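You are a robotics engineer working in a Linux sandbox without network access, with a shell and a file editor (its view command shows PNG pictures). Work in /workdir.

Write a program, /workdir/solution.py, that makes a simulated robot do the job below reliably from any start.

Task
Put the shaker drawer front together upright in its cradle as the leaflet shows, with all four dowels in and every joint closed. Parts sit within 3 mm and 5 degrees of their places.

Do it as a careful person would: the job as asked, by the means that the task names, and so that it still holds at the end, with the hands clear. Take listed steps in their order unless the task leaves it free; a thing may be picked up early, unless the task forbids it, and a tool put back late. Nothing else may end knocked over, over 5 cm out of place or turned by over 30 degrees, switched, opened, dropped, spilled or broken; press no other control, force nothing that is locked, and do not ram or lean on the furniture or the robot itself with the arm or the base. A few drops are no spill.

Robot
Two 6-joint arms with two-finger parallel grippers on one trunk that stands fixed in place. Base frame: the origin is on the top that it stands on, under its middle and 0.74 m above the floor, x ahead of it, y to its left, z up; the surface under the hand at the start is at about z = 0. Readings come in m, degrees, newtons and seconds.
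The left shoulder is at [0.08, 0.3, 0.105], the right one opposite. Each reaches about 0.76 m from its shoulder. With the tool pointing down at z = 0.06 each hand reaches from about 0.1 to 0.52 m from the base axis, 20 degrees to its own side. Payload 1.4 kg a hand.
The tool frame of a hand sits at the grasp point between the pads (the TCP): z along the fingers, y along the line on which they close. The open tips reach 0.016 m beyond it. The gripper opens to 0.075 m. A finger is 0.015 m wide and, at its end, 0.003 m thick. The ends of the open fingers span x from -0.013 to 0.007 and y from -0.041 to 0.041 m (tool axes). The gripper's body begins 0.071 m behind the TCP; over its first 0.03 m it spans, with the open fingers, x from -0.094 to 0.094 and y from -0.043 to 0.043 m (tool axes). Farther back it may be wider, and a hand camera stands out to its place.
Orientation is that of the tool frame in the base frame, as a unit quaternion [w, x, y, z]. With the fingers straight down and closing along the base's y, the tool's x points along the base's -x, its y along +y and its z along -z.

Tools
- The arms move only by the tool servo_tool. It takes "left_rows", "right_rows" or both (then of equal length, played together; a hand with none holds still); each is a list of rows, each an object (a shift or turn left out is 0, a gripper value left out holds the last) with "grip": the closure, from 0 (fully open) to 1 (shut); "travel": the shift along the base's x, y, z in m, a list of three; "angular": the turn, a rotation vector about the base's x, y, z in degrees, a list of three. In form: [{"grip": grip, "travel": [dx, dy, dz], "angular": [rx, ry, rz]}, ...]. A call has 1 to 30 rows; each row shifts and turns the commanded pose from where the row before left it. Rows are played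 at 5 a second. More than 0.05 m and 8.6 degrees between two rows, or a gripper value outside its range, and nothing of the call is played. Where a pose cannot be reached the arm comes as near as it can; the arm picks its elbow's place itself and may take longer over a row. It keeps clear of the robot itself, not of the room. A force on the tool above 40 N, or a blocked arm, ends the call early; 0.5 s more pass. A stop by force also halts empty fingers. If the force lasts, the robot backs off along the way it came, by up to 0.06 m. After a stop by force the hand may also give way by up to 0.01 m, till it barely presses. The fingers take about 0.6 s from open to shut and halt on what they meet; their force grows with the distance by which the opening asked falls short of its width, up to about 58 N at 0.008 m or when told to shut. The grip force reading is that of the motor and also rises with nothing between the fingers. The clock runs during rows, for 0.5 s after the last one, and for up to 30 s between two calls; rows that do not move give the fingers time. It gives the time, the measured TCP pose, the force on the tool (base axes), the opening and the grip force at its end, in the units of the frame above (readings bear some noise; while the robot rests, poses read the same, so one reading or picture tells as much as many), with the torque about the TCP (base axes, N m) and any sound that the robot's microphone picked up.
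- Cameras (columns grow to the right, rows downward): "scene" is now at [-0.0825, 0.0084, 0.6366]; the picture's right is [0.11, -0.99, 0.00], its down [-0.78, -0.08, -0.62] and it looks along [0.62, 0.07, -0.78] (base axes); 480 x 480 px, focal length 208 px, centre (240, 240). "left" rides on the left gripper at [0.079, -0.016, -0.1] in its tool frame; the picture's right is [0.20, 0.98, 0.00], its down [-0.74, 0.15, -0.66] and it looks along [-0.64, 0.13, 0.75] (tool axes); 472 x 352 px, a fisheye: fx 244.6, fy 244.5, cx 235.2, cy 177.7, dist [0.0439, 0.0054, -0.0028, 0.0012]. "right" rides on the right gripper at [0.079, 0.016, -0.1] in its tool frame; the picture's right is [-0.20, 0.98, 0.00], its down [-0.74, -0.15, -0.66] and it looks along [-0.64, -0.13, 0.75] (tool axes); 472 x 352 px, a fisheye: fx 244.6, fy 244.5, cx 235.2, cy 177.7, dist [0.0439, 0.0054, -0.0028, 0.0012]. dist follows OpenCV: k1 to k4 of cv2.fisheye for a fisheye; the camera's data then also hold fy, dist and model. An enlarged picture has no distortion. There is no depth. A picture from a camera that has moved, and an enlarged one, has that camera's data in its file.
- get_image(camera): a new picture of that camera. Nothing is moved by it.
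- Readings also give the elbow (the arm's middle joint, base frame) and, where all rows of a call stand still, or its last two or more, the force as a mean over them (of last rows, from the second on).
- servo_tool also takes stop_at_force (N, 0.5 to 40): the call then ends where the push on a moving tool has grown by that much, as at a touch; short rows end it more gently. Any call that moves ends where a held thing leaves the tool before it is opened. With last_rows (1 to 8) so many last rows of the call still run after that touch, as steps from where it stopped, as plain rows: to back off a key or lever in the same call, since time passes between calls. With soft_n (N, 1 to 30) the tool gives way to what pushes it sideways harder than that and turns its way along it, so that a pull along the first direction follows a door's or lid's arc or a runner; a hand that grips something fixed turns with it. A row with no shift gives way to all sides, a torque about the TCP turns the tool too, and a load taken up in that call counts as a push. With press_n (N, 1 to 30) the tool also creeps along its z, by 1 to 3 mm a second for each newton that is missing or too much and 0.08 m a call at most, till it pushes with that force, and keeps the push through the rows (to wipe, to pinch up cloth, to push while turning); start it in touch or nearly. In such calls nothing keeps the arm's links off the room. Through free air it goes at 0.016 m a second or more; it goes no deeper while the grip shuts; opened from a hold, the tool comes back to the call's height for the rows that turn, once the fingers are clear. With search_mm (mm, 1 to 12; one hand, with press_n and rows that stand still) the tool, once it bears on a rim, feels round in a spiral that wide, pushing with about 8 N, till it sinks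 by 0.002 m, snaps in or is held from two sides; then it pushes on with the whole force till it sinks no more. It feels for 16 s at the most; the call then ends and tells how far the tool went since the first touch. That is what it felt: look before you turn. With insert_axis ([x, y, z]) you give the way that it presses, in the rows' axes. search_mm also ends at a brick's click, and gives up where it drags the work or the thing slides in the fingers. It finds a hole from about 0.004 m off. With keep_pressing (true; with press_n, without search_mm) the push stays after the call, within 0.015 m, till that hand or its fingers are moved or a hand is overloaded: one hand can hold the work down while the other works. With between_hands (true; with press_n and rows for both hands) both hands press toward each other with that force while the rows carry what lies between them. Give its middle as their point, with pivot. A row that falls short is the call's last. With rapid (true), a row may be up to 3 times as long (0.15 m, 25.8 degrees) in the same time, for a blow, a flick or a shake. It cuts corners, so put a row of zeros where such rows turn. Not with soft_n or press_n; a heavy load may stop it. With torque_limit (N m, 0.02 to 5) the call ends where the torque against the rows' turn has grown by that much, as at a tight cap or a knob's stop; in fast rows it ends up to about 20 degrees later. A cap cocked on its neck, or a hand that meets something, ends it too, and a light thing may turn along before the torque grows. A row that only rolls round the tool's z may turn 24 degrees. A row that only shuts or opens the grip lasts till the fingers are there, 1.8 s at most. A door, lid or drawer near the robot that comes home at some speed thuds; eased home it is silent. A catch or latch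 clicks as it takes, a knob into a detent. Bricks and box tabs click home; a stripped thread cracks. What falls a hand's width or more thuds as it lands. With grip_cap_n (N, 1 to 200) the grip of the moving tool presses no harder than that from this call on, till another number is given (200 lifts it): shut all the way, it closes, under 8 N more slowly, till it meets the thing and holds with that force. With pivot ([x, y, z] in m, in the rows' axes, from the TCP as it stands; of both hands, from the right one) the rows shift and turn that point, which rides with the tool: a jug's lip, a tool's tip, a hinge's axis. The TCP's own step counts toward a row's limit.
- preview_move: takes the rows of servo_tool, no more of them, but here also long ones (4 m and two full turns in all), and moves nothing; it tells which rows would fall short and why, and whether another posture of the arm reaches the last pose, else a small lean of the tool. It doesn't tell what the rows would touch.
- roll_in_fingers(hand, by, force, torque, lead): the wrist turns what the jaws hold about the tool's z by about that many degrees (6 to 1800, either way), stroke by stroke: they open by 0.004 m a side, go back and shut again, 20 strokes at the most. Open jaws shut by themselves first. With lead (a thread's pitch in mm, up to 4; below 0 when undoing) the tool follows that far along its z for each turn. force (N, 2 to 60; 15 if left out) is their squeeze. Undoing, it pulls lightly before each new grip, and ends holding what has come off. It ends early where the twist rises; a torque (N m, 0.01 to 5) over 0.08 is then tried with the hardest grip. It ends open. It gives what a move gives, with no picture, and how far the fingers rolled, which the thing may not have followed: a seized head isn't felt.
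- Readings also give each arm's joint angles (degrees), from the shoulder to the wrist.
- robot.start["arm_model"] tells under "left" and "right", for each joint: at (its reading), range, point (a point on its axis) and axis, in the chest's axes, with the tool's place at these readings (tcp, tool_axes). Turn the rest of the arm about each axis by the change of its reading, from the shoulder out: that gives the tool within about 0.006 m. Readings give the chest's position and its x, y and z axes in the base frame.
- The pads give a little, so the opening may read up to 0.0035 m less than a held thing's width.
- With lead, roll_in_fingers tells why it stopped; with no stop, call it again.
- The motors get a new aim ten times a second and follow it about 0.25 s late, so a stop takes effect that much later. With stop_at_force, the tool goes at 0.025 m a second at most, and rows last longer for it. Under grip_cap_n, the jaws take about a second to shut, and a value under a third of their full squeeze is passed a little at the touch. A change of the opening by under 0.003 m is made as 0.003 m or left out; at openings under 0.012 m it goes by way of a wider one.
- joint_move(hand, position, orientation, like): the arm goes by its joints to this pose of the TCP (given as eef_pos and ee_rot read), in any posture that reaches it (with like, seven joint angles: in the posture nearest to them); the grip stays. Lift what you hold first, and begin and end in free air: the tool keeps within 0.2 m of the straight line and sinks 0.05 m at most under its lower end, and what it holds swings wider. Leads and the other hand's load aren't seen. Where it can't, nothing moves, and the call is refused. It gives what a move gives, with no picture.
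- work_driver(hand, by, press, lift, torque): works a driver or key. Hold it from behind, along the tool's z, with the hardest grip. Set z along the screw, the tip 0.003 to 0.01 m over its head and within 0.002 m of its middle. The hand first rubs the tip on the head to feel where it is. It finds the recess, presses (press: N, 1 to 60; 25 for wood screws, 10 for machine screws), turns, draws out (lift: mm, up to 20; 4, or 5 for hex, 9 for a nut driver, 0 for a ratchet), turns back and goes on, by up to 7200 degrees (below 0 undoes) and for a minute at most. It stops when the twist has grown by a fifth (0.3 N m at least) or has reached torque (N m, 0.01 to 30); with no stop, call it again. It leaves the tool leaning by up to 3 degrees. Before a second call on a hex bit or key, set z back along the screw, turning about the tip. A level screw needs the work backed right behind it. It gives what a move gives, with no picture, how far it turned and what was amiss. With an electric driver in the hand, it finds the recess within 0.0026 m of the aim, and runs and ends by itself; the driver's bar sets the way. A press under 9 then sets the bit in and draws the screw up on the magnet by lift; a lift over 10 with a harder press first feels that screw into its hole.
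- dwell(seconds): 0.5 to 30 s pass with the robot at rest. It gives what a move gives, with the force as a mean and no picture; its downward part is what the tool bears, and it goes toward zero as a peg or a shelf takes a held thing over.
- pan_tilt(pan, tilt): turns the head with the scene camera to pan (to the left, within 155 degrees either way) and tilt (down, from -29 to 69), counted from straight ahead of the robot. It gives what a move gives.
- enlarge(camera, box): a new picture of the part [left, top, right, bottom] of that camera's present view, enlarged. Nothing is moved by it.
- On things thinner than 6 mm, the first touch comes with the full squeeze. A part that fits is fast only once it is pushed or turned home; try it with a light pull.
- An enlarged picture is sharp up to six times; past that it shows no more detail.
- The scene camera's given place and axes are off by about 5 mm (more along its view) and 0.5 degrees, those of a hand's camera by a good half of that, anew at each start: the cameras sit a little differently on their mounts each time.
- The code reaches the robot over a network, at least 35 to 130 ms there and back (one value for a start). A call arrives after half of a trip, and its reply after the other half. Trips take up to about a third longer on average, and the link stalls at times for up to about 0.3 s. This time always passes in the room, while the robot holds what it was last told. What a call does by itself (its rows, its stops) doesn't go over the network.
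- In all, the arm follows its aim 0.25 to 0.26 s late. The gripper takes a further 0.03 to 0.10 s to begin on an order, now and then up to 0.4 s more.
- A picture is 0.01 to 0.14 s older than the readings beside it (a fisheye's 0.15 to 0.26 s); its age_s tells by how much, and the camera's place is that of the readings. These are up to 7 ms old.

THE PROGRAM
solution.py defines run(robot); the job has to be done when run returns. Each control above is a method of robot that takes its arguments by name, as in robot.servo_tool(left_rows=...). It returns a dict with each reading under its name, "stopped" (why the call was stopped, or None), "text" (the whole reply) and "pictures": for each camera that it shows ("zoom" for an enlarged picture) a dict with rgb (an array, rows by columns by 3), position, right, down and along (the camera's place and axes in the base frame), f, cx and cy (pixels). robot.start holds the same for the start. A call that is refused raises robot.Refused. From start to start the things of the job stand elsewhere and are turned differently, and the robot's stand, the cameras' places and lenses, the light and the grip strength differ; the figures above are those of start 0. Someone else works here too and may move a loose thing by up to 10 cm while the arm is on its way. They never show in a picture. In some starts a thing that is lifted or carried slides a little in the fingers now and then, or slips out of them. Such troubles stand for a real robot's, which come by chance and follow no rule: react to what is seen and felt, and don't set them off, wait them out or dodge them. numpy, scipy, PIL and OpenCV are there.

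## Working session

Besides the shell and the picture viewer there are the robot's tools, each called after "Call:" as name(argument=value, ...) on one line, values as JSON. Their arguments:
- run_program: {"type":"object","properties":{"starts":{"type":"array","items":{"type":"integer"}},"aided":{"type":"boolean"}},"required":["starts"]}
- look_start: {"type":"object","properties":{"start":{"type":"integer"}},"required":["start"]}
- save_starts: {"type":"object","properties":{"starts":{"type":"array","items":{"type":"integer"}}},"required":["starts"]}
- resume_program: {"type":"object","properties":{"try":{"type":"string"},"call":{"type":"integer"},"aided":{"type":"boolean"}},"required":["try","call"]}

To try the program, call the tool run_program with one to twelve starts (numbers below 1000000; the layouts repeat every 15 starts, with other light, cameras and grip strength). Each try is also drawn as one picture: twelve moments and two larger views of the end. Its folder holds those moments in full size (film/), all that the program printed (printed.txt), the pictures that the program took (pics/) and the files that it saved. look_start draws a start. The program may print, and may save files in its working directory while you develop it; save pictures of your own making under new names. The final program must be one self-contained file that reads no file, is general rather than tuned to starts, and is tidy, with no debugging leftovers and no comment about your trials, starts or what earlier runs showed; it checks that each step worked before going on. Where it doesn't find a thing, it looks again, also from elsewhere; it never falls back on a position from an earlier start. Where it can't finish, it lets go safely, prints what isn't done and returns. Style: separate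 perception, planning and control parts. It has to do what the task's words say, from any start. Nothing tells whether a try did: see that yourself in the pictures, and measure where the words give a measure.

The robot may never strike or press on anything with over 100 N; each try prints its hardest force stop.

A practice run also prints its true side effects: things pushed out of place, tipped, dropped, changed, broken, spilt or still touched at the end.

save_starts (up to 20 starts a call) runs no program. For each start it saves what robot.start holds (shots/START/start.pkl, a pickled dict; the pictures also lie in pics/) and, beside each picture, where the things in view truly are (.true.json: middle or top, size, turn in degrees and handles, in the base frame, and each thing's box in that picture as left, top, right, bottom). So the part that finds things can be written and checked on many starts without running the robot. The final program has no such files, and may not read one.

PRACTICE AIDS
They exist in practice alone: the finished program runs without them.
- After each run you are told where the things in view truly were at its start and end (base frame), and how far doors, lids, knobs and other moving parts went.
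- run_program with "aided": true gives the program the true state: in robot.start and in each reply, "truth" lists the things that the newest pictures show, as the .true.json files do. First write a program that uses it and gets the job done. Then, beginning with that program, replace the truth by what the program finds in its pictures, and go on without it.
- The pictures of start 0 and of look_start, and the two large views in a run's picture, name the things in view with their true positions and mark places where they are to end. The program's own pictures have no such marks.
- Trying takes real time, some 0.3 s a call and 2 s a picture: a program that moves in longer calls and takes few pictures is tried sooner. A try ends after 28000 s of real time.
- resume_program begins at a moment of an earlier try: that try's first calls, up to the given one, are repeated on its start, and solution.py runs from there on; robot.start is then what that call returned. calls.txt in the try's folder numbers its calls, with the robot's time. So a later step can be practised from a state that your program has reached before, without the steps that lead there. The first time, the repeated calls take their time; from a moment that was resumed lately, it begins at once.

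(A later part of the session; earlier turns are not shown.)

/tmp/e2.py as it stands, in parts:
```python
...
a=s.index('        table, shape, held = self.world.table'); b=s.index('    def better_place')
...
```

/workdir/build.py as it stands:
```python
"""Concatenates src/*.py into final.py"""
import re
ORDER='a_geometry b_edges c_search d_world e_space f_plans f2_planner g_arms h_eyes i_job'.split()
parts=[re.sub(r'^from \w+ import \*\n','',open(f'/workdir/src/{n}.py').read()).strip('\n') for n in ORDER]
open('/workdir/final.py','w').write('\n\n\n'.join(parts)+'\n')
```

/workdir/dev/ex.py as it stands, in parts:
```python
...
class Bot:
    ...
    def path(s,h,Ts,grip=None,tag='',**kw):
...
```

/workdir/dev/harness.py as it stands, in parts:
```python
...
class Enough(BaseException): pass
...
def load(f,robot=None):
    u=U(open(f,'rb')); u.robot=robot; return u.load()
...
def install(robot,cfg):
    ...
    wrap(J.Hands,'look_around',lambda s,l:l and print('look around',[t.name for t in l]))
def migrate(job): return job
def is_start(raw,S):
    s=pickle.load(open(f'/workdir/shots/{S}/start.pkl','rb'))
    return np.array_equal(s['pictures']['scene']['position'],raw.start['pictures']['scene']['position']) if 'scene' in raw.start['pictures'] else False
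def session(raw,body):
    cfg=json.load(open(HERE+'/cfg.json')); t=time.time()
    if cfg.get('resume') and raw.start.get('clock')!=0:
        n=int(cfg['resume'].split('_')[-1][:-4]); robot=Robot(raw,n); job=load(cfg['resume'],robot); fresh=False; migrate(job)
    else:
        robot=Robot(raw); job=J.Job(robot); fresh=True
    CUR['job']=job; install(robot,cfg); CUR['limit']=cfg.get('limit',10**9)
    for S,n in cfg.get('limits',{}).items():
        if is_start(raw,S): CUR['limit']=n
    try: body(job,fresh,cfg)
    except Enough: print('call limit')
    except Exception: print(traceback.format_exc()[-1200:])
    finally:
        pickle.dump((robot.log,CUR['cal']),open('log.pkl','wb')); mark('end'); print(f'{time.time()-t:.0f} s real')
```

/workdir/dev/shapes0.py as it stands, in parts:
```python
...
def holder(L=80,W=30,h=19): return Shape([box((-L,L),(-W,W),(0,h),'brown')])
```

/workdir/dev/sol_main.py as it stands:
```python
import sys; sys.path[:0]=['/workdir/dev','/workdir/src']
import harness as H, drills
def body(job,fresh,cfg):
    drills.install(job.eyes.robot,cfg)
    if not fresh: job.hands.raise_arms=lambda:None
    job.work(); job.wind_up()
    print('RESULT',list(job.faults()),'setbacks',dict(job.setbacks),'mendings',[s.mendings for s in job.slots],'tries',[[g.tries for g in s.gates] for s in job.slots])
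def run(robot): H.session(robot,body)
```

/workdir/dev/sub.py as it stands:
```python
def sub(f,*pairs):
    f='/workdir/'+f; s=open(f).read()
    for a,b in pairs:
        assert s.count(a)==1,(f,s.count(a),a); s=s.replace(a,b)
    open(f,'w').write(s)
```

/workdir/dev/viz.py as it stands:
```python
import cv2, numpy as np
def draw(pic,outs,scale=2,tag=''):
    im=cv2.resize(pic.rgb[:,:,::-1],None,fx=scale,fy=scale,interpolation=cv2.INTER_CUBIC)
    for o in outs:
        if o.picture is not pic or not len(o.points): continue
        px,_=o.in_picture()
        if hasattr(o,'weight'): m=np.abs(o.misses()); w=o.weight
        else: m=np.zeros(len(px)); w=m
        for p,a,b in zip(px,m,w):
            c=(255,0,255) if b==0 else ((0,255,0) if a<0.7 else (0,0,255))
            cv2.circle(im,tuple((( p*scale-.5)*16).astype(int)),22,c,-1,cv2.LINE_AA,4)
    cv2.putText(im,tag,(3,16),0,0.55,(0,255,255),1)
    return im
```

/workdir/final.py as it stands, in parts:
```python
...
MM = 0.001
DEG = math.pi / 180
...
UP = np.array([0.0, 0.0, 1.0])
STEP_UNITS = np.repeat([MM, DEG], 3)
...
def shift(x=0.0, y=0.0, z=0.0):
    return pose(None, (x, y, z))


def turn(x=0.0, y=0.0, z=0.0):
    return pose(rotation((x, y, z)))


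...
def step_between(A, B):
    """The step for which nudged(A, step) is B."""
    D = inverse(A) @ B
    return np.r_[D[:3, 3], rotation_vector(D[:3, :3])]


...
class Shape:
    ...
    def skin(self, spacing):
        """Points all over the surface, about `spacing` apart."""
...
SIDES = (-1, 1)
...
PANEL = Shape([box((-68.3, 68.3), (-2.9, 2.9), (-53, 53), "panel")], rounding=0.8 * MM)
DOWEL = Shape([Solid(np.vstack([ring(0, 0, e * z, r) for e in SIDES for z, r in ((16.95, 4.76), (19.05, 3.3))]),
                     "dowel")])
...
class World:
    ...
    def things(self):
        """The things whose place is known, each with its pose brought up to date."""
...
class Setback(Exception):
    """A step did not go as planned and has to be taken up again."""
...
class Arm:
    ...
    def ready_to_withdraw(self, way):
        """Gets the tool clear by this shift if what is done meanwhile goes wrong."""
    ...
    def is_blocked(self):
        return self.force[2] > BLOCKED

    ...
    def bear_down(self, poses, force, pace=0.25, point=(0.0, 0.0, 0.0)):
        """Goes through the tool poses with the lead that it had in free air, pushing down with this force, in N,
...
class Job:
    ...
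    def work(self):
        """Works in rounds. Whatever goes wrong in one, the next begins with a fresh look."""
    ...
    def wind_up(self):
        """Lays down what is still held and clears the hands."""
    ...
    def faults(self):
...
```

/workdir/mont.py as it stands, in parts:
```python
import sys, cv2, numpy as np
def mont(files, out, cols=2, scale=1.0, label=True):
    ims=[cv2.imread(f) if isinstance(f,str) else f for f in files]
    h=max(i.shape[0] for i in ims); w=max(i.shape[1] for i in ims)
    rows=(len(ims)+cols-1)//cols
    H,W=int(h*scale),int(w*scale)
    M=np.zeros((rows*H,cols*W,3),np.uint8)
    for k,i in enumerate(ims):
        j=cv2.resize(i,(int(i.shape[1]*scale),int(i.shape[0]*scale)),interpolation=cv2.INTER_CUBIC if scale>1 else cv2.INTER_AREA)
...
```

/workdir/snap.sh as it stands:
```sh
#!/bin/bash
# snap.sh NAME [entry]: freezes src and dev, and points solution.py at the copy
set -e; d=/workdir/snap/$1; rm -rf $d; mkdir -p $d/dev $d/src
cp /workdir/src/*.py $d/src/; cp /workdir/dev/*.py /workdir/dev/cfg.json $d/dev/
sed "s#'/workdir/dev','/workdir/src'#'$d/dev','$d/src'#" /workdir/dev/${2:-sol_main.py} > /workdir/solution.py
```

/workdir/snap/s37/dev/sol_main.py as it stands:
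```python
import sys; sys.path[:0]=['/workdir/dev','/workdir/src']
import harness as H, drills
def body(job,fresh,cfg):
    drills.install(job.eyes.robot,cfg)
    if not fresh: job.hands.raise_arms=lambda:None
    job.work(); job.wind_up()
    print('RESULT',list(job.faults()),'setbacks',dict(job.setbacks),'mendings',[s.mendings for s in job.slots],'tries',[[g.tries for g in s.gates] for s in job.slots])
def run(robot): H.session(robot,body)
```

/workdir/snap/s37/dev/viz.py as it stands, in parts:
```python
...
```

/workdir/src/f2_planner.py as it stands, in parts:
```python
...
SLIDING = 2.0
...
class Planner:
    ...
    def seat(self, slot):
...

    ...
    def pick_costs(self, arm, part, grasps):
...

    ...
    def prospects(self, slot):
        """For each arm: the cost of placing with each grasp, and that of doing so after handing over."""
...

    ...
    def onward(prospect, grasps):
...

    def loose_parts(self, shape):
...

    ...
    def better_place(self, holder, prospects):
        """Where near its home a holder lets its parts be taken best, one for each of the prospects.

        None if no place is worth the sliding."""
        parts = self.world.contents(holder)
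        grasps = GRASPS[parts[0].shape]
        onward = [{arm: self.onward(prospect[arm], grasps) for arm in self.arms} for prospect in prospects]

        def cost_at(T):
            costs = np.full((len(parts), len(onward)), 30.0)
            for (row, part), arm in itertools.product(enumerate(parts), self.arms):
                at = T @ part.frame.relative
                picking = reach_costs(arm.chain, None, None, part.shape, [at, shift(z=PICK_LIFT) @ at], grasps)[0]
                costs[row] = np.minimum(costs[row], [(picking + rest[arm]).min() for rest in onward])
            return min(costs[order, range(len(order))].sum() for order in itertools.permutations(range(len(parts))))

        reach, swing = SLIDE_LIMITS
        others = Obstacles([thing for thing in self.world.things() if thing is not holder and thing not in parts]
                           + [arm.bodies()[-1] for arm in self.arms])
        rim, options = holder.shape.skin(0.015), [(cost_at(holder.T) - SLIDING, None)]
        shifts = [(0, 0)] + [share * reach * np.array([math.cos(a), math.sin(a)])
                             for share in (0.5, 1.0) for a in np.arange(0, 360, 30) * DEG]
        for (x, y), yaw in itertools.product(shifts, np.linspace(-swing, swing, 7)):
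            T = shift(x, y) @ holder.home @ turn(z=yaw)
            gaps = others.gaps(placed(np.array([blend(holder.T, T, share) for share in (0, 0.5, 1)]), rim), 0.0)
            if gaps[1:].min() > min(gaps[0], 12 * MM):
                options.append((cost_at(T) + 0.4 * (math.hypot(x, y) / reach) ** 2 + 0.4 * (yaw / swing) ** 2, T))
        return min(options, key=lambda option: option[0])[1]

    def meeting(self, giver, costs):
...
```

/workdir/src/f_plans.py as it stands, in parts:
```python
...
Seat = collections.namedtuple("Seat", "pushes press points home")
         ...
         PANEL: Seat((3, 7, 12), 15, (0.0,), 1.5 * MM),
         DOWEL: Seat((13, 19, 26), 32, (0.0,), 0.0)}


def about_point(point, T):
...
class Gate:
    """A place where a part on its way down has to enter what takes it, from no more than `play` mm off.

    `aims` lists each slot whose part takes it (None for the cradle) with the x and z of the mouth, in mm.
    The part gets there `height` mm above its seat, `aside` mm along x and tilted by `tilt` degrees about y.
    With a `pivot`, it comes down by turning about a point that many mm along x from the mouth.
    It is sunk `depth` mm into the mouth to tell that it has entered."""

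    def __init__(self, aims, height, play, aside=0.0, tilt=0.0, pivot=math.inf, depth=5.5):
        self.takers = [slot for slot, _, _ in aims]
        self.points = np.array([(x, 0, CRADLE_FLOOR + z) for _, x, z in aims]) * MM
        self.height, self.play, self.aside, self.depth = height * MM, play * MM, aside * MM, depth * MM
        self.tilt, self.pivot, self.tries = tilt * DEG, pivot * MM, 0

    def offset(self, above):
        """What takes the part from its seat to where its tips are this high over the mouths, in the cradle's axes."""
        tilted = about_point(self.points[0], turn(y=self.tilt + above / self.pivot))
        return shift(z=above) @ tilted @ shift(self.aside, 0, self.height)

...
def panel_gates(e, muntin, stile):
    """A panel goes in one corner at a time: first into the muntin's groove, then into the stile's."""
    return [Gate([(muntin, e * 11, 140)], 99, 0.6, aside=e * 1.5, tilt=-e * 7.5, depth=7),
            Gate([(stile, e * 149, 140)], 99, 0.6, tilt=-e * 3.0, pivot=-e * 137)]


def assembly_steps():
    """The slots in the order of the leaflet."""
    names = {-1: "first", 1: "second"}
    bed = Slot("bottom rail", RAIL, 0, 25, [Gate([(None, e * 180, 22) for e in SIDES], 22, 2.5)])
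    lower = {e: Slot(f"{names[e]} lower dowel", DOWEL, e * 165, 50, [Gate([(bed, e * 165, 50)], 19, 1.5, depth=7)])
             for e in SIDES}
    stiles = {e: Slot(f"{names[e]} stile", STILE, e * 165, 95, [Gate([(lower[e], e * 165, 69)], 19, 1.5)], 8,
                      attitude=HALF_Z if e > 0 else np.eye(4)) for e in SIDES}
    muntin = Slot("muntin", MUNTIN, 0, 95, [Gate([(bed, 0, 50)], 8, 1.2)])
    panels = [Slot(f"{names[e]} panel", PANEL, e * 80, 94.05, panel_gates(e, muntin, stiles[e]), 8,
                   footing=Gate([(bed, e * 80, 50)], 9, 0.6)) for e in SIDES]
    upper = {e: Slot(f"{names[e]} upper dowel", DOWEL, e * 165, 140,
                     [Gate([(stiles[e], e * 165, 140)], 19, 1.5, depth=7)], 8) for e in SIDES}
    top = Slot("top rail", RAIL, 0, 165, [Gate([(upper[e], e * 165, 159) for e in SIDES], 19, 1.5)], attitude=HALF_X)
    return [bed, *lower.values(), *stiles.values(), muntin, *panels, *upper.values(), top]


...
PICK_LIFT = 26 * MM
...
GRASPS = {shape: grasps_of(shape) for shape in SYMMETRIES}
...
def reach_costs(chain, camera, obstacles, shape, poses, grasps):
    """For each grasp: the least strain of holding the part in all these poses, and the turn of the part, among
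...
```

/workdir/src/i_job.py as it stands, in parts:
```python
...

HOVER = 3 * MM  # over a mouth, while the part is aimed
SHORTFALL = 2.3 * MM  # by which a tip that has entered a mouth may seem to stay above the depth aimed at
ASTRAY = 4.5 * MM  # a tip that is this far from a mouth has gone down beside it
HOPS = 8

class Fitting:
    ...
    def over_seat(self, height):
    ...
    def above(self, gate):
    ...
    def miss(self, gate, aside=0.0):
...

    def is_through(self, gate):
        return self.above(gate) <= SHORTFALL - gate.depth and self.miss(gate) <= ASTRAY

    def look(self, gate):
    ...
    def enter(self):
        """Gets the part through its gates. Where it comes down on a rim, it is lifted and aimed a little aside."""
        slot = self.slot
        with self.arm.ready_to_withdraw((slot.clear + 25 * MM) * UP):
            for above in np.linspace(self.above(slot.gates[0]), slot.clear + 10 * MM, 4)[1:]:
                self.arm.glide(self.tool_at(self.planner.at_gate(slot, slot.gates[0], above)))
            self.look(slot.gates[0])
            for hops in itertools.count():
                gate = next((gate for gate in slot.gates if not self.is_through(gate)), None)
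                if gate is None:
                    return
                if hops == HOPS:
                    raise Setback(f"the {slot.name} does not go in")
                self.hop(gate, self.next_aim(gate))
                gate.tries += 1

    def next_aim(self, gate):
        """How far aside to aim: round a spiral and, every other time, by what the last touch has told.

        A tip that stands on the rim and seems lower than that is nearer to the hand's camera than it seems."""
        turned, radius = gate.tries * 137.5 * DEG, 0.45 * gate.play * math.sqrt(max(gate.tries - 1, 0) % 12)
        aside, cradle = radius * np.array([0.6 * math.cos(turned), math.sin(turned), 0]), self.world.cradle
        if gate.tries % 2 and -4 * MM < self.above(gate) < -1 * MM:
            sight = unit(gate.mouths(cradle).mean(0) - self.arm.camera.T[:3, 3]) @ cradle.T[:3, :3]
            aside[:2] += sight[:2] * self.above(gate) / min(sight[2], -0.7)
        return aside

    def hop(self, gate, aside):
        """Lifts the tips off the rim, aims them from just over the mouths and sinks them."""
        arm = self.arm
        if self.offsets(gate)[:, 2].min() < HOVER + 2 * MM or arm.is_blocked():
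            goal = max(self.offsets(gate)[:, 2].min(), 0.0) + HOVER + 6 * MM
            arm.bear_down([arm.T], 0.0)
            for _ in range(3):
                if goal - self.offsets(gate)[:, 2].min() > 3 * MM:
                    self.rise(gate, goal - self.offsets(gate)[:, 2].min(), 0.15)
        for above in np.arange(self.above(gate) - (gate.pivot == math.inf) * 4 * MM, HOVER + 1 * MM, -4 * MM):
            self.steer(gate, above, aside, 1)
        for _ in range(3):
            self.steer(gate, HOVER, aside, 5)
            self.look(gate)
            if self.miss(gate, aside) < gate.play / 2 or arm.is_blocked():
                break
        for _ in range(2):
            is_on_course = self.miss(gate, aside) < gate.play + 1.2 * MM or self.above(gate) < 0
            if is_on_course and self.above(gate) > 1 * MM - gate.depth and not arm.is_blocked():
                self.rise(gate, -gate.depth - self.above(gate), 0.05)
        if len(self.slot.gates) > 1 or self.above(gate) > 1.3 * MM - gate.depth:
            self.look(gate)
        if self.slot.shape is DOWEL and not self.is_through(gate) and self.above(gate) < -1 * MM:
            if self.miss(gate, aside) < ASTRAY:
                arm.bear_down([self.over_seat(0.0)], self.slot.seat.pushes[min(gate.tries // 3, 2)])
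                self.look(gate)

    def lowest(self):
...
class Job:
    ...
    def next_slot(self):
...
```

```bash
cd /workdir && cat > /tmp/p.py <<'EOF'
import sys; sys.path.insert(0,'dev')
from sub import sub
sub('src/f_plans.py',
('''         DOWEL: Seat((13, 19, 26), 32, (0.0,), 0.0)}
''','''         DOWEL: Seat((13, 19, 26), 32, (0.0,), 0.0)}
HOVER = 3 * MM  # over a mouth, while a part is aimed
'''),
('''    With a `pivot`, it comes down by turning about a point that many mm along x from the mouth.
    It is sunk `depth` mm into the mouth to tell that it has entered."""

    def __init__(self, aims, height, play, aside=0.0, tilt=0.0, pivot=math.inf, depth=5.5):''',
'''    With a `pivot`, it comes down to its hover by turning about a point that many mm along x from the mouth.
    It is then sunk by `depth`, and has entered where it seems `entered` deep and no more than `astray` aside."""

    def __init__(self, aims, height, play, aside=0.0, tilt=0.0, pivot=math.inf, depth=5.5, entered=3.2, astray=4.5):'''),
('''        self.height, self.play, self.aside, self.depth = height * MM, play * MM, aside * MM, depth * MM
        self.tilt, self.pivot, self.tries = tilt * DEG, pivot * MM, 0
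''','''        self.height, self.play, self.aside, self.pivot = np.array([height, play, aside, pivot]) * MM
        self.depth, self.entered, self.astray = np.array([depth, entered, astray]) * MM
        self.tilt, self.tries = tilt * DEG, 0
'''),
('turn(y=self.tilt + above / self.pivot))','turn(y=self.tilt + max(above - HOVER, 0.0) / self.pivot))'),
('''tilt=-e * 7.5, depth=7),
            Gate([(stile, e * 149, 140)], 99, 0.6, tilt=-e * 3.0, pivot=-e * 137)]
''','''tilt=-e * 7.5, depth=7, entered=4.5),
            Gate([(stile, e * 149, 140)], 99, 0.6, tilt=-e * 4.0, pivot=-e * 137)]


def dowel_gates(taker, x, z):
    return [Gate([(taker, x, z)], 19, 1.5, depth=5, entered=4.5, astray=10)]
'''),
('''[Gate([(bed, e * 165, 50)], 19, 1.5, depth=7)])
             for e in SIDES}''','''dowel_gates(bed, e * 165, 50)) for e in SIDES}'''),
('''DOWEL, e * 165, 140,
                     [Gate([(stiles[e], e * 165, 140)], 19, 1.5, depth=7)], 8) for e in SIDES}''','''DOWEL, e * 165, 140, dowel_gates(stiles[e], e * 165, 140), 8)
             for e in SIDES}'''))
sub('src/i_job.py',
('''HOVER = 3 * MM  # over a mouth, while the part is aimed
SHORTFALL = 2.3 * MM  # by which a tip that has entered a mouth may seem to stay above the depth aimed at
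ASTRAY = 4.5 * MM  # a tip that is this far from a mouth has gone down beside it
''','''BARELY_IN = 1 * MM  # a tip that seems this deep in a mouth may be in it, and one that has entered is still in
'''),
('''    def is_through(self, gate):
        return self.above(gate) <= SHORTFALL - gate.depth and self.miss(gate) <= ASTRAY
''','''    def is_in(self, gate, depth):
        return self.above(gate) <= -depth and self.miss(gate) <= gate.astray
'''),
('''        slot = self.slot
        with self.arm.ready_to_withdraw((slot.clear + 25 * MM) * UP):''','''        slot, passed = self.slot, []
        with self.arm.ready_to_withdraw((slot.clear + 25 * MM) * UP):'''),
('''                gate = next((gate for gate in slot.gates if not self.is_through(gate)), None)
                if gate is None:
                    return
                if hops == HOPS:
                    raise Setback(f"the {slot.name} does not go in")
''','''                passed = list(itertools.takewhile(
                    lambda gate: self.is_in(gate, BARELY_IN if gate in passed else gate.entered), slot.gates))
                if passed == slot.gates:
                    return
                if hops == HOPS:
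                    raise Setback(f"the {slot.name} does not go in")
                gate = slot.gates[len(passed)]
'''),
('if gate.tries % 2 and -4 * MM < self.above(gate) < -1 * MM:','if gate.tries % 2 and -gate.entered < self.above(gate) < -BARELY_IN:'),
('''            if self.miss(gate, aside) < gate.play / 2 or arm.is_blocked():
''','''            if self.miss(gate, aside) < gate.play / 2 or self.is_in(gate, BARELY_IN) or arm.is_blocked():
'''),
('''        if len(self.slot.gates) > 1 or self.above(gate) > 1.3 * MM - gate.depth:
            self.look(gate)
        if self.slot.shape is DOWEL and not self.is_through(gate) and self.above(gate) < -1 * MM:
            if self.miss(gate, aside) < ASTRAY:
                arm.bear_down([self.over_seat(0.0)], self.slot.seat.pushes[min(gate.tries // 3, 2)])
                self.look(gate)
''','''        if len(self.slot.gates) > 1 or self.above(gate) > -max(gate.entered, 4 * MM):
            self.look(gate)
        if self.slot.shape is DOWEL and self.is_in(gate, BARELY_IN) and not self.is_in(gate, gate.entered):
            arm.bear_down([self.over_seat(0.0)], self.slot.seat.pushes[min(gate.tries // 2, 2)])
            self.look(gate)
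'''))
sub('src/f2_planner.py',
('''        def cost_at(T):
            costs = np.full((len(parts), len(onward)), 30.0)
            for (row, part), arm in itertools.product(enumerate(parts), self.arms):
                at = T @ part.frame.relative
                picking = reach_costs(arm.chain, None, None, part.shape, [at, shift(z=PICK_LIFT) @ at], grasps)[0]
''','''        def cost_at(T, with_obstacles):
            costs = np.full((len(parts), len(onward)), 30.0)
            for (row, part), arm in itertools.product(enumerate(parts), self.arms):
                poses = [shift(z=lift) @ T @ part.frame.relative for lift in (0, PICK_LIFT)]
                obstacles = with_obstacles and self.obstacles(arm, [holder, *parts], False)
                picking = reach_costs(arm.chain, arm.camera.relative[:3, 3], obstacles, part.shape, poses, grasps)[0]
'''),
('rim, options = holder.shape.skin(0.015), [(cost_at(holder.T) - SLIDING, None)]','rim, options = holder.shape.skin(0.015), []'),
('''                options.append((cost_at(T) + 0.4 * (math.hypot(x, y) / reach) ** 2 + 0.4 * (yaw / swing) ** 2, T))
        return min(options, key=lambda option: option[0])[1]
''','''                price = SLIDING + 0.4 * (math.hypot(x, y) / reach) ** 2 + 0.4 * (yaw / swing) ** 2
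                options.append((cost_at(T, False) + price, price, T))
        best = cost_at(holder.T, True), None
        for least, price, T in sorted(options, key=lambda option: option[0])[:40]:
            if least < best[0]:
                best = min(best, (cost_at(T, True) + price, T), key=lambda option: option[0])
        return best[1]
'''))
EOF
python /tmp/p.py; python build.py; python dev/lint.py
cat > dev/t.py <<'EOF'
import os; os.environ['OMP_NUM_THREADS']='1'; os.environ['OPENBLAS_NUM_THREADS']='1'
import harness as H, glob, sys, time
from i_job import *
seen=set()
for run in sorted(glob.glob('/workdir/runs/02[457]_*')+glob.glob('/workdir/runs/037_*'),reverse=True):
    L=int(run.split('start')[1])%15
    if L in seen and '037' not in run: continue
    seen.add(L)
    for f in sorted(glob.glob(run+'/state_*.pkl'),key=lambda f:int(f.split('_')[-1][:-4])):
        job=H.load(f); slot=job.next_slot()
        if slot is not job.slots[6]: continue
        P=job.planner; w=job.world; w.things(); holder=w.holders[1]
        for s,new in zip(job.slots,assembly_steps()):
            for g,n in zip(s.gates,new.gates): g.tilt,g.depth,g.entered,g.astray=n.tilt,n.depth,n.entered,n.astray
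        pr=[P.prospects(s) for s in job.slots[6:8]]; t=time.time(); T=P.better_place(holder,pr); t=time.time()-t
        old=[l.strip() for l in open(run+'/printed.txt') if l.startswith('slide')]
        out=f'{run[-12:]} L{L} {t:.0f}s new {None if T is None else (step_between(holder.T,T)/STEP_UNITS)[[0,1,5]]} old {old}'
        if T is not None: holder.frame.relative=T; w.things()
        for part in P.loose_parts(PANEL): out+=' |'+' '.join(f'{min((P.pick_costs(a,part,GRASPS[PANEL])[0]+P.onward(p[a],GRASPS[PANEL])).min() for a in job.arms):.1f}' for p in pr)
        print(out,flush=True); break
EOF
time PYTHONPATH=dev:$PYTHONPATH python dev/t.py
```

```text
twice []
2759 lines
037_start123 L3 2s new None old [] |5.4 6.5 |6.1 7.3
037_start122 L2 4s new [  3.6 -18.6  15.5] old ['slide [-0.7 -0.2  0.1  0.1  0.1 15.5]'] |1.3 2.4 |1.3 2.6
037_start121 L1 2s new [  0.   -0.3 -23. ] old ['slide [  0.1   0.1   0.    0.2   0.  -22.9]'] |2.1 2.8 |2.1 2.8
037_start120 L0 2s new [ -0.1  -0.4 -15.4] old ['slide [  0.3  -0.4   0.3   0.1   0.2 -15.3]'] |1.9 2.9 |1.9 3.0
037_start119 L14 3s new [ 14.8 -12.2  23. ] old ['slide [ 0.2  0.   0.1  0.1  0.  23.1]'] |2.1 2.9 |2.1 3.0
037_start118 L13 2s new None old [] |1.4 2.4 |5.3 4.0
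/027_start67 L7 1s new None old [] |8.3 8.5 |9.0 9.2
/027_start57 L12 2s new [ 10.4  15.9 -23. ] old ['slide [ 10.1  15.8   0.4   0.2  -0.  -23.1]'] |2.2 3.0 |2.2 3.0
/027_start56 L11 2s new [-17.1   7.1 -15.3] old ['slide [-17.3   7.2   0.1   0.    0.  -15.3]'] |2.0 3.0 |2.0 3.0
/025_start54 L9 3s new [-17.1  -7.3  23. ] old ['slide [-16.9  -7.2   0.3   0.1   0.1  23. ]'] |2.9 2.4 |1.9 2.6
/025_start51 L6 3s new [ 0.2 -0.2 -7.5] old ['slide [  0.5  -0.3   0.1  -0.1   0.1 -15.2]'] |1.8 2.5 |2.0 2.5
/025_start49 L4 2s new None old [] |2.1 3.2 |2.1 3.2
/024_start40 L10 2s new [ -0.   -0.2 -15.5] old ['slide [  0.5  -0.2   0.    0.    0.  -15.4]'] |2.1 2.8 |2.1 2.8
/024_start38 L8 5s new [ 16.7 -35.4  23.1] old ['slide [ 16.4 -11.8   0.2   0.1   0.   23.1]'] |2.1 2.8 |2.1 3.3
real	0m57.279s
user	0m56.288s
sys	0m0.741s
```

```bash
cd /workdir && head -5 runs/037_start119/calls.txt | cut -c1-200; for r in 119 121 123 118; do grep -E '^@[0-9]+ stock|^Fitting|Setback' runs/037_start$r/printed.txt | tr '\n' ' ' | cut -c1-900; echo; echo; done; grep -E "^ *(400|401)\b" runs/037_start121/calls.txt | cut -c1-200
```

```text
1 5.2 s servo_tool
2 10.2 s servo_tool
3 10.3 s get_image
4 10.5 s enlarge
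5 10.6 s enlarge
@2 stock Fitting the bottom rail. @59 stock Fitting the first lower dowel. @140 stock Fitting the second lower dowel. @196 stock Fitting the first stile. @252 stock Fitting the second stile. @306 stock Fitting the muntin. @364 stock Fitting the first panel. Setback: the first panel does not go in. @632 stock Fitting the first panel. @750 stock Fitting the second panel. @848 stock Fitting the first upper dowel. @907 stock Fitting the second upper dowel. @980 stock @1013 stock Fitting the top rail. @1158 stock @1215 stock 


@2 stock Fitting the bottom rail. @57 stock Fitting the first lower dowel. @116 stock Fitting the second lower dowel. @168 stock Fitting the first stile. @222 stock Fitting the second stile. @285 stock Fitting the muntin. @351 stock Fitting the first panel. Setback: the panel does not show where it was. @389 stock Fitting the first panel. @551 stock @595 stock Fitting the second panel. @691 stock Fitting the first upper dowel. @778 stock @810 stock Fitting the second upper dowel. @896 stock @928 stock Fitting the top rail. @1028 stock 


@3 stock Fitting the bottom rail. Setback: the rail is another way round than it seemed. @16 stock Fitting the bottom rail. @70 stock Fitting the first lower dowel. @131 stock Fitting the second lower dowel. @192 stock Fitting the first stile. @252 stock Fitting the second stile. @310 stock Fitting the muntin. @426 stock Fitting the first panel. @589 stock Fitting the second panel. Setback: the second panel does not go in. @879 stock Fitting the second panel. @1121 stock Fitting the first upper dowel. @1192 stock Fitting the second upper dowel. @1256 stock Fitting the top rail. @1397 stock @1457 stock 


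@2 stock Fitting the bottom rail. @59 stock Fitting the first lower dowel. @118 stock Fitting the second lower dowel. @175 stock Fitting the first stile. @232 stock Fitting the second stile. @286 stock Fitting the muntin. @358 stock Fitting the first panel. @476 stock @517 stock Fitting the second panel. @657 stock Fitting the first upper dowel. @741 stock @775 stock Fitting the second upper dowel. @853 stock Fitting the top rail. @967 stock 


400 704.1 s enlarge
401 704.3 s enlarge
```

```bash
cd /workdir && python - <<'EOF'
import sys; sys.path.insert(0,'dev')
from sub import sub
sub('dev/harness.py',
('def migrate(job): return job','''def migrate(job):
    for s,new in zip(job.slots,J.assembly_steps()):
        for g,n in zip(s.gates,new.gates): g.tilt,g.depth,g.entered,g.astray=n.tilt,n.depth,n.entered,n.astray
    if isinstance(job.setbacks,int): job.setbacks=J.collections.Counter()
    return job
def state_for(raw):
    """the saved state whose call ended at this clock and with these hand positions"""
    for f in sorted(glob.glob('/workdir/runs/*/calls.txt'),reverse=True):
        d=os.path.dirname(f)
        for l in open(f):
            p=l.split()
            if len(p)>2 and p[2]=='s' and abs(float(p[1])-raw.start['clock'])<.06 and os.path.exists(f'{d}/state_{p[0]}.pkl'):
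                try: job=load(f'{d}/state_{p[0]}.pkl')
                except Exception: continue
                if all(np.abs(a.read[:3,3]-raw.start[a.hand+'_eef_pos']).max()<.002 for a in job.arms): return f'{d}/state_{p[0]}.pkl' '''),
('''    if cfg.get('resume') and raw.start.get('clock')!=0:
''','''    if raw.start.get('clock')!=0:
        cfg['resume']=cfg.get('resume') or state_for(raw); print('resume',cfg['resume'])
'''),
("CUR['limit']=cfg.get('limit',10**9)","CUR['limit']=robot.n+cfg.get('limit',10**9)"))
sub('dev/sol_main.py',("    job.work();","""    if 'until' in cfg and not fresh:
        advance=job.advance; job.advance=None; del job.advance
        def stop(j,f=type(job).advance):
            if j.slots[cfg['until']].part: raise H.Enough()
            return f(j)
        type(job).advance=stop
    job.work();"""))
EOF
echo '{"verbose":1,"limit":500,"until":7}' > dev/cfg.json; ./snap.sh s38
```

```text
(no output)
```

Call:
resume_program(try="037_start123", call=426)

```text
start 123: the program crashed; ended at 731 s after 1 calls; force stops 0; side effects: none; picture: runs/038_start123/film.png
truly, at the start (base frame, m): grooved rail middle [0.142, -0.084, 0.025], turned -91.0 degrees; grooved rail middle [0.1, -0.559, 0.025], turned -96.0 degrees; middle muntin middle [0.443, 0.144, 0.064], turned -77.0 degrees; end stile middle [0.424, 0.227, 0.064], turned -77.0 degrees; inset panel middle [0.364, -0.588, 0.06], turned -105.0 degrees; wooden dowel middle [0.262, -0.628, 0.025], turned 9.0 degrees; end stile middle [0.462, 0.061, 0.064], turned 103.0 degrees; inset panel middle [0.445, -0.609, 0.06], turned -105.0 degrees; wooden dowel middle [0.268, -0.668, 0.025], turned 9.0 degrees; stile holder middle [0.443, 0.144, 0.01], turned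 -77.0 degrees; dowel holder middle [0.259, -0.608, 0.01], turned -81.0 degrees; panel holder middle [0.404, -0.598, 0.013], turned -105.0 degrees
truly, at the end (base frame, m): grooved rail middle [0.28, -0.24, 0.037], turned -90.0 degrees; grooved rail middle [0.1, -0.559, 0.025], turned -96.0 degrees; middle muntin middle [0.279, -0.24, 0.107], turned -90.0 degrees; end stile middle [0.28, -0.075, 0.107], turned -90.0 degrees; inset panel middle [0.364, -0.588, 0.06], turned -105.0 degrees; end stile middle [0.28, -0.405, 0.107], turned 90.0 degrees; inset panel middle [0.445, -0.609, 0.06], turned -105.0 degrees
<lambda>'

Setback: Can't get local object 'body.<locals>.<lambda>'.
ERROR Traceback (most recent call last):
  File "/workdir/snap/s38/dev/harness.py", line 95, in g
    try: return f(self)
                ~^^^^^^
  File "/workdir/snap/s38/dev/harness.py", line 45, in g
    if before: before(self,*a,**k)
               ~~~~~~^^^^^^^^^^^^^
  File "/workdir/snap/s38/dev/harness.py", line 71, in <lambda>
    wrap(J.Job,'take_stock',lambda s:mark('stock'),lambda s,r:print('stock',' '.join(f'{sl.name[-5:]}{offs(s,sl)}' for sl in [x for x in s.slots if x.part][-3:])))
                                     ~~~~^^^^^^^^^
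  File "/workdir/snap/s38/dev/harness.py", line 41, in mark
    r=CUR['robot']; dump(CUR['job'],f'state_{r.n}.pkl'); print(f'@{r.n} {name}')
                    ~~~~^^^^^^^^^^^^^^^^^^^^^^^^^^^^^^^
  File "/workdir/snap/s38/dev/harness.py", line 35, in dump
    with open(f,'wb') as h: P(h).dump(o)
                            ~~~~~~~~~^^^
AttributeError: Can't get local object 'body.<locals>.<lambda>'

Setback: Can't get local object 'body.<locals>.<lambda>'.
RESULT ['the first panel is not in', 'the second panel is not in', 'the first upper dowel is not in', 'the second upper dowel is not in', 'the top rail is not in'] setbacks {'the rail is another way round than it seemed': 1, "Can't get local object 'body.<locals>.<lambda>'": 5} mendings [0, 0, 0, 0, 0, 0, 0, 0, 0, 0, 0] tries [[1], [1], [1], [1], [1], [3], [0, 0], [0, 0], [0], [0], [0]]
Traceback (most recent call last):
  File "solution.py", line 14, in run
    def run(robot): H.session(robot,body)
                    ~~~~~~~~~^^^^^^^^^^^^
  File "/workdir/snap/s38/dev/harness.py", line 144, in session
    pickle.dump((robot.log,CUR['cal']),open('log.pkl','wb')); mark('end'); print(f'{time.time()-t:.0f} s real')
                                                              ~~~~^^^^^^^
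  File "/workdir/snap/s38/dev/harness.py", line 41, in mark
    r=CUR['robot']; dump(CUR['job'],f'state_{r.n}.pkl'); print(f'@{r.n} {name}')
                    ~~~~^^^^^^^^^^^^^^^^^^^^^^^^^^^^^^^
  File "/workdir/snap/s38/dev/harness.py", line 35, in dump
    with open(f,'wb') as h: P(h).dump(o)
                            ~~~~~~~~~^^^
AttributeError: Can't get local object 'body.<locals>.<lambda>'
```

Call:
resume_program(try="037_start119", call=364)

```text
start 119: the program crashed; ended at 630 s after 1 calls; force stops 0; side effects: none; picture: runs/039_start119/film.png
truly, at the start (base frame, m): grooved rail middle [0.253, 0.374, 0.025], turned -97.0 degrees; grooved rail middle [0.197, -0.259, 0.025], turned -99.0 degrees; middle muntin middle [0.485, 0.454, 0.064], turned -93.0 degrees; end stile middle [0.49, 0.539, 0.064], turned -93.0 degrees; inset panel middle [0.498, -0.297, 0.06], turned -81.0 degrees; wooden dowel middle [0.318, -0.255, 0.025], turned -15.0 degrees; wooden dowel middle [0.298, -0.332, 0.025], turned -15.0 degrees; end stile middle [0.48, 0.369, 0.064], turned 87.0 degrees; inset panel middle [0.581, -0.283, 0.06], turned -81.0 degrees; wooden dowel middle [0.308, -0.294, 0.025], turned -15.0 degrees; wooden dowel middle [0.287, -0.371, 0.025], turned -15.0 degrees; dowel holder middle [0.303, -0.313, 0.01], turned -105.0 degrees; panel holder middle [0.54, -0.29, 0.013], turned -81.0 degrees; stile holder middle [0.485, 0.454, 0.01], turned -93.0 degrees; leaflet middle [0.577, 0.074, 0.133], turned -95.0 degrees
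truly, at the end (base frame, m): grooved rail middle [0.38, 0.061, 0.037], turned 90.0 degrees; grooved rail middle [0.197, -0.259, 0.025], turned -99.0 degrees; middle muntin middle [0.379, 0.061, 0.107], turned -90.0 degrees; end stile middle [0.38, 0.226, 0.107], turned -90.0 degrees; inset panel middle [0.498, -0.297, 0.06], turned -81.0 degrees; end stile middle [0.379, -0.104, 0.107], turned 90.0 degrees; inset panel middle [0.581, -0.283, 0.06], turned -81.0 degrees
ributeError: Can't get local object 'body.<locals>.<lambda>'

Setback: Can't get local object 'body.<locals>.<lambda>'.
ERROR Traceback (most recent call last):
  File "/workdir/snap/s38/dev/harness.py", line 95, in g
    try: return f(self)
                ~^^^^^^
  File "/workdir/snap/s38/dev/harness.py", line 45, in g
    if before: before(self,*a,**k)
               ~~~~~~^^^^^^^^^^^^^
  File "/workdir/snap/s38/dev/harness.py", line 71, in <lambda>
    wrap(J.Job,'take_stock',lambda s:mark('stock'),lambda s,r:print('stock',' '.join(f'{sl.name[-5:]}{offs(s,sl)}' for sl in [x for x in s.slots if x.part][-3:])))
                                     ~~~~^^^^^^^^^
  File "/workdir/snap/s38/dev/harness.py", line 41, in mark
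    r=CUR['robot']; dump(CUR['job'],f'state_{r.n}.pkl'); print(f'@{r.n} {name}')
                    ~~~~^^^^^^^^^^^^^^^^^^^^^^^^^^^^^^^
  File "/workdir/snap/s38/dev/harness.py", line 35, in dump
    with open(f,'wb') as h: P(h).dump(o)
                            ~~~~~~~~~^^^
AttributeError: Can't get local object 'body.<locals>.<lambda>'

Setback: Can't get local object 'body.<locals>.<lambda>'.
RESULT ['the first panel is not in', 'the second panel is not in', 'the first upper dowel is not in', 'the second upper dowel is not in', 'the top rail is not in'] setbacks {"Can't get local object 'body.<locals>.<lambda>'": 5} mendings [0, 0, 0, 0, 0, 0, 0, 0, 0, 0, 0] tries [[1], [1], [1], [1], [1], [1], [0, 0], [0, 0], [0], [0], [0]]
Traceback (most recent call last):
  File "solution.py", line 14, in run
    def run(robot): H.session(robot,body)
                    ~~~~~~~~~^^^^^^^^^^^^
  File "/workdir/snap/s38/dev/harness.py", line 144, in session
    pickle.dump((robot.log,CUR['cal']),open('log.pkl','wb')); mark('end'); print(f'{time.time()-t:.0f} s real')
                                                              ~~~~^^^^^^^
  File "/workdir/snap/s38/dev/harness.py", line 41, in mark
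    r=CUR['robot']; dump(CUR['job'],f'state_{r.n}.pkl'); print(f'@{r.n} {name}')
                    ~~~~^^^^^^^^^^^^^^^^^^^^^^^^^^^^^^^
  File "/workdir/snap/s38/dev/harness.py", line 35, in dump
    with open(f,'wb') as h: P(h).dump(o)
                            ~~~~~~~~~^^^
AttributeError: Can't get local object 'body.<locals>.<lambda>'
```

```bash
cd /workdir && cat > dev/sol_main.py <<'EOF'
import sys; sys.path[:0]=['/workdir/dev','/workdir/src']
import harness as H, drills
def body(job,fresh,cfg):
    drills.install(job.eyes.robot,cfg)
    if not fresh: type(job.hands).raise_arms=lambda s:None
    if 'until' in cfg and not fresh:
        def stop(j,f=type(job).advance):
            if j.slots[cfg['until']].part: raise H.Enough()
            return f(j)
        type(job).advance=stop
    job.work(); job.wind_up()
    print('RESULT',list(job.faults()),'setbacks',dict(job.setbacks),'mendings',[s.mendings for s in job.slots],'tries',[[g.tries for g in s.gates] for s in job.slots])
def run(robot): H.session(robot,body)
EOF
rm -f runs/038*/state_* runs/039*/state_*; head -2 runs/038_start123/printed.txt | cut -c1-200; cat dev/cfg.json; ./snap.sh s38
```

```text
resume /workdir/runs/037_start123/state_426.pkl
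drills None
{"verbose":1,"limit":500,"until":7}
```

```bash
cd /workdir && ls && cat solution.py | head -30 && cat cfg.json 2>/dev/null; ls dev snap | head -80; wc -l src/*.py
```

```text
__pycache__
bak
build.py
dev
final.py
mont.py
pics
runs
shots
snap
snap.sh
solution.py
src
start0
view
import sys; sys.path[:0]=['/workdir/snap/s38/dev','/workdir/snap/s38/src']
import harness as H, drills
def body(job,fresh,cfg):
    drills.install(job.eyes.robot,cfg)
    if not fresh: type(job.hands).raise_arms=lambda s:None
    if 'until' in cfg and not fresh:
        def stop(j,f=type(job).advance):
            if j.slots[cfg['until']].part: raise H.Enough()
            return f(j)
        type(job).advance=stop
    job.work(); job.wind_up()
    print('RESULT',list(job.faults()),'setbacks',dict(job.setbacks),'mendings',[s.mendings for s in job.slots],'tries',[[g.tries for g in s.gates] for s in job.slots])
def run(robot): H.session(robot,body)
dev:
__pycache__
a_geometry_old.py
an.py
c_edges_old.py
cal1.pkl
cal1.py
cal2.pkl
cal2.py
cal3.pkl
cal3.py
cal4.py
calls.py
cfg.json
data.py
drills.py
dropset.py
ex.py
exp014.py
feas.py
feas2.py
feas3.py
feas4.py
feas5.py
feas6.py
fing.py
fing2.py
ghost.py
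harness.py
heads.py
hops.py
inhand.py
jobs
lg.py
lint.py
lying.py
maps.py
munt.py
polar.py
probe_drop.py
prof.py
replay.py
rp.py
search.pkl
shapes0.py
sheet.py
sides.py
sol_drop.py
sol_main.py
sol_survey.py
sub.py
surveys.py
t.py
t_search.py
t_survey.py
timeline.py
toolsearch.py
viz.py

snap:
s37
s38
   334 src/a_geometry.py
   381 src/b_edges.py
   118 src/c_search.py
   370 src/d_world.py
   156 src/e_space.py
   248 src/f2_planner.py
   187 src/f_plans.py
   222 src/g_arms.py
   169 src/h_eyes.py
   564 src/i_job.py
  2749 total
```

Call:
resume_program(try="037_start123", call=426)

```text
start 123: the program ran to its end; ended at 1218 s after 240 calls; force stops 0; side effects: none; picture: runs/040_start123/film.png
truly, at the start (base frame, m): grooved rail middle [0.142, -0.084, 0.025], turned -91.0 degrees; grooved rail middle [0.1, -0.559, 0.025], turned -96.0 degrees; middle muntin middle [0.443, 0.144, 0.064], turned -77.0 degrees; end stile middle [0.424, 0.227, 0.064], turned -77.0 degrees; inset panel middle [0.364, -0.588, 0.06], turned -105.0 degrees; wooden dowel middle [0.262, -0.628, 0.025], turned 9.0 degrees; end stile middle [0.462, 0.061, 0.064], turned 103.0 degrees; inset panel middle [0.445, -0.609, 0.06], turned -105.0 degrees; wooden dowel middle [0.268, -0.668, 0.025], turned 9.0 degrees; stile holder middle [0.443, 0.144, 0.01], turned -77.0 degrees; dowel holder middle [0.259, -0.608, 0.01], turned -81.0 degrees; panel holder middle [0.404, -0.598, 0.013], turned -105.0 degrees
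truly, at the end (base frame, m): grooved rail middle [0.28, -0.239, 0.037], turned -90.0 degrees; grooved rail middle [0.1, -0.559, 0.025], turned -96.0 degrees; middle muntin middle [0.279, -0.238, 0.107], turned -90.0 degrees; end stile middle [0.28, -0.074, 0.107], turned -90.0 degrees; inset panel middle [0.28, -0.158, 0.106], turned 90.0 degrees; wooden dowel middle [0.249, -0.55, 0.025], turned 7.0 degrees; end stile middle [0.28, -0.405, 0.107], turned 91.0 degrees; inset panel middle [0.279, -0.318, 0.106], turned 90.0 degrees; wooden dowel middle [0.254, -0.59, 0.025], turned 8.0 degrees
.93/45 dow:0.95/20 sti:0.93/57 pan*:0.75/125 dow:0.85/12 cra:0.97/32 rai:0.97/32 mun:0.92/37
look [0.8 0.8 4.1] h [103.5 119.6] lean [ 0.2 -8.  -0.1] F [-1.9  2.  -2.9]
down [  0.    1.  -10.2] h [ 89.2 104.4] lean [-0.2 -7.5 -0. ] F [ 1.1 -2.4  0.4]
  [624] fit tool 0.6mm 0.15° | lea:0.98/55 pan:0.95/42 dow:0.92/23 mun:0.77/78 sti:0.95/54 pan*:0.78/115 dow:0.74/18 dow:0.83/11 cra:0.97/38 rai:0.97/30
look [ -0.5   0.4 -10.6] h [ 88.7 103.8] lean [-0.1 -7.5  0.1] F [ 1.1 -2.4  0.4]
hop 1 0
steer [ 0.8 -0.4 16.3] h [ 99.2 113.2] lean [-0.1 -6.9 -0. ] F [-1.2  3.  -2. ]
steer [0.5 0.5 2. ] h [91.2 99.6] lean [ 0.5 -4.2 -0.2] F [ 1.7 -2.8  1.9]
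  [633] fit tool 1.8mm 0.30° | lea:0.97/39 rai:0.90/9 pan:0.93/29 dow:0.97/31 sti:0.92/62 pan*:0.76/151 dow:0.82/27 cra:0.97/33 rai:0.97/33 mun:0.51/40
look [-0.4  3.   1.6] h [90.9 99.4] lean [ 0.5 -4.2  0.1] F [ 1.7 -2.8  1.9]
steer [-0.6 -1.2 -6.6] h [84.9 91.4] lean [-0.3 -3.2 -0.1] F [ 2.6 -2.1  1.1]
  [641] fit tool 1.0mm 0.23° | lea:0.98/42 rai:0.92/12 pan:0.93/29 dow:0.97/31 mun:0.89/52 sti:0.88/68 pan*:0.79/131 dow:0.76/24 cra:0.97/36 rai:0.97/38
look [-0.6 -0.6 -8. ] h [83.7 89.9] lean [-0.1 -3.1 -0.3] F [ 2.6 -2.1  1.1]
  [644] fit tool 0.0mm 0.01° | lea:0.98/42 rai:0.92/12 pan:0.93/29 dow:0.97/31 mun:0.89/54 sti:0.91/69 pan*:0.79/134 dow:0.80/24 cra:0.97/34 rai:0.97/32
look [-0.7 -0.5 -7.9] h [83.7 90. ] lean [-0.1 -3.1 -0.4] F [ 2.6 -2.1  1.1]
@644 entered
lowest 0.045
  [648] fit tool 1.1mm 0.09° ?panel:0.31 | lea:0.96/25 cra:0.92/86 rai:0.94/70 rai:0.94/15 pan:0.97/59 dow:0.92/25 mun:0.56/134 sti:0.94/88 pan*:0.74/77 dow:0.85/25 dow:0.78/26
look [-1.8 -0.5 51.8] h [61.1 60.1] lean [-0.7  0.5  0.1] F [ 1.8 -3.7  1.3]
  moved muntin [-1.2  0.1 -0.1 -0.3 -0.  -0.5]
  [652] fit tool 0.7mm 0.09° ?muntin:0.43 | lea:0.95/18 cra:0.99/137 rai:0.89/71 rai:0.95/19 dow:0.94/30 sti:0.86/72 pan:0.67/11 pan*:0.62/59 dow:0.85/25 dow:0.79/23 pan:0.95/19
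look [-3.2 -0.5 27.4] h [37.5 34.8] lean [-0.6  1.4  0.1] F [ 2.1 -3.9  0.4]
  [656] fit tool 0.5mm 0.21° | lea:0.97/28 rai:0.94/15 pan:0.90/28 dow:0.92/11 mun:0.84/57 sti:0.87/54 pan:0.62/25 cra:0.99/77 rai:0.94/30
left [-1.5  0.3 -0.5 -0.3  0.2  0.1]
@656 stock
  [666] fit | lea:0.99/75 cra:0.99/290 rai:0.95/64 rai:0.92/11 sti:0.91/34 pan:0.98/44 dow:0.94/16 sti:0.95/80 mun:0.87/110 sti:0.93/74 pan:0.90/9 pan:0.75/15
stock untin[-2.  -0.3 -1.  -0.4  0.1 -0.1] panel[-1.7 -0.4 -0.8 -0.7 -0.4  0. ] panel[-1.4  0.3 -0.7 -0.3  0.3  0.2]
call limit
@666 end
1058 s real
```

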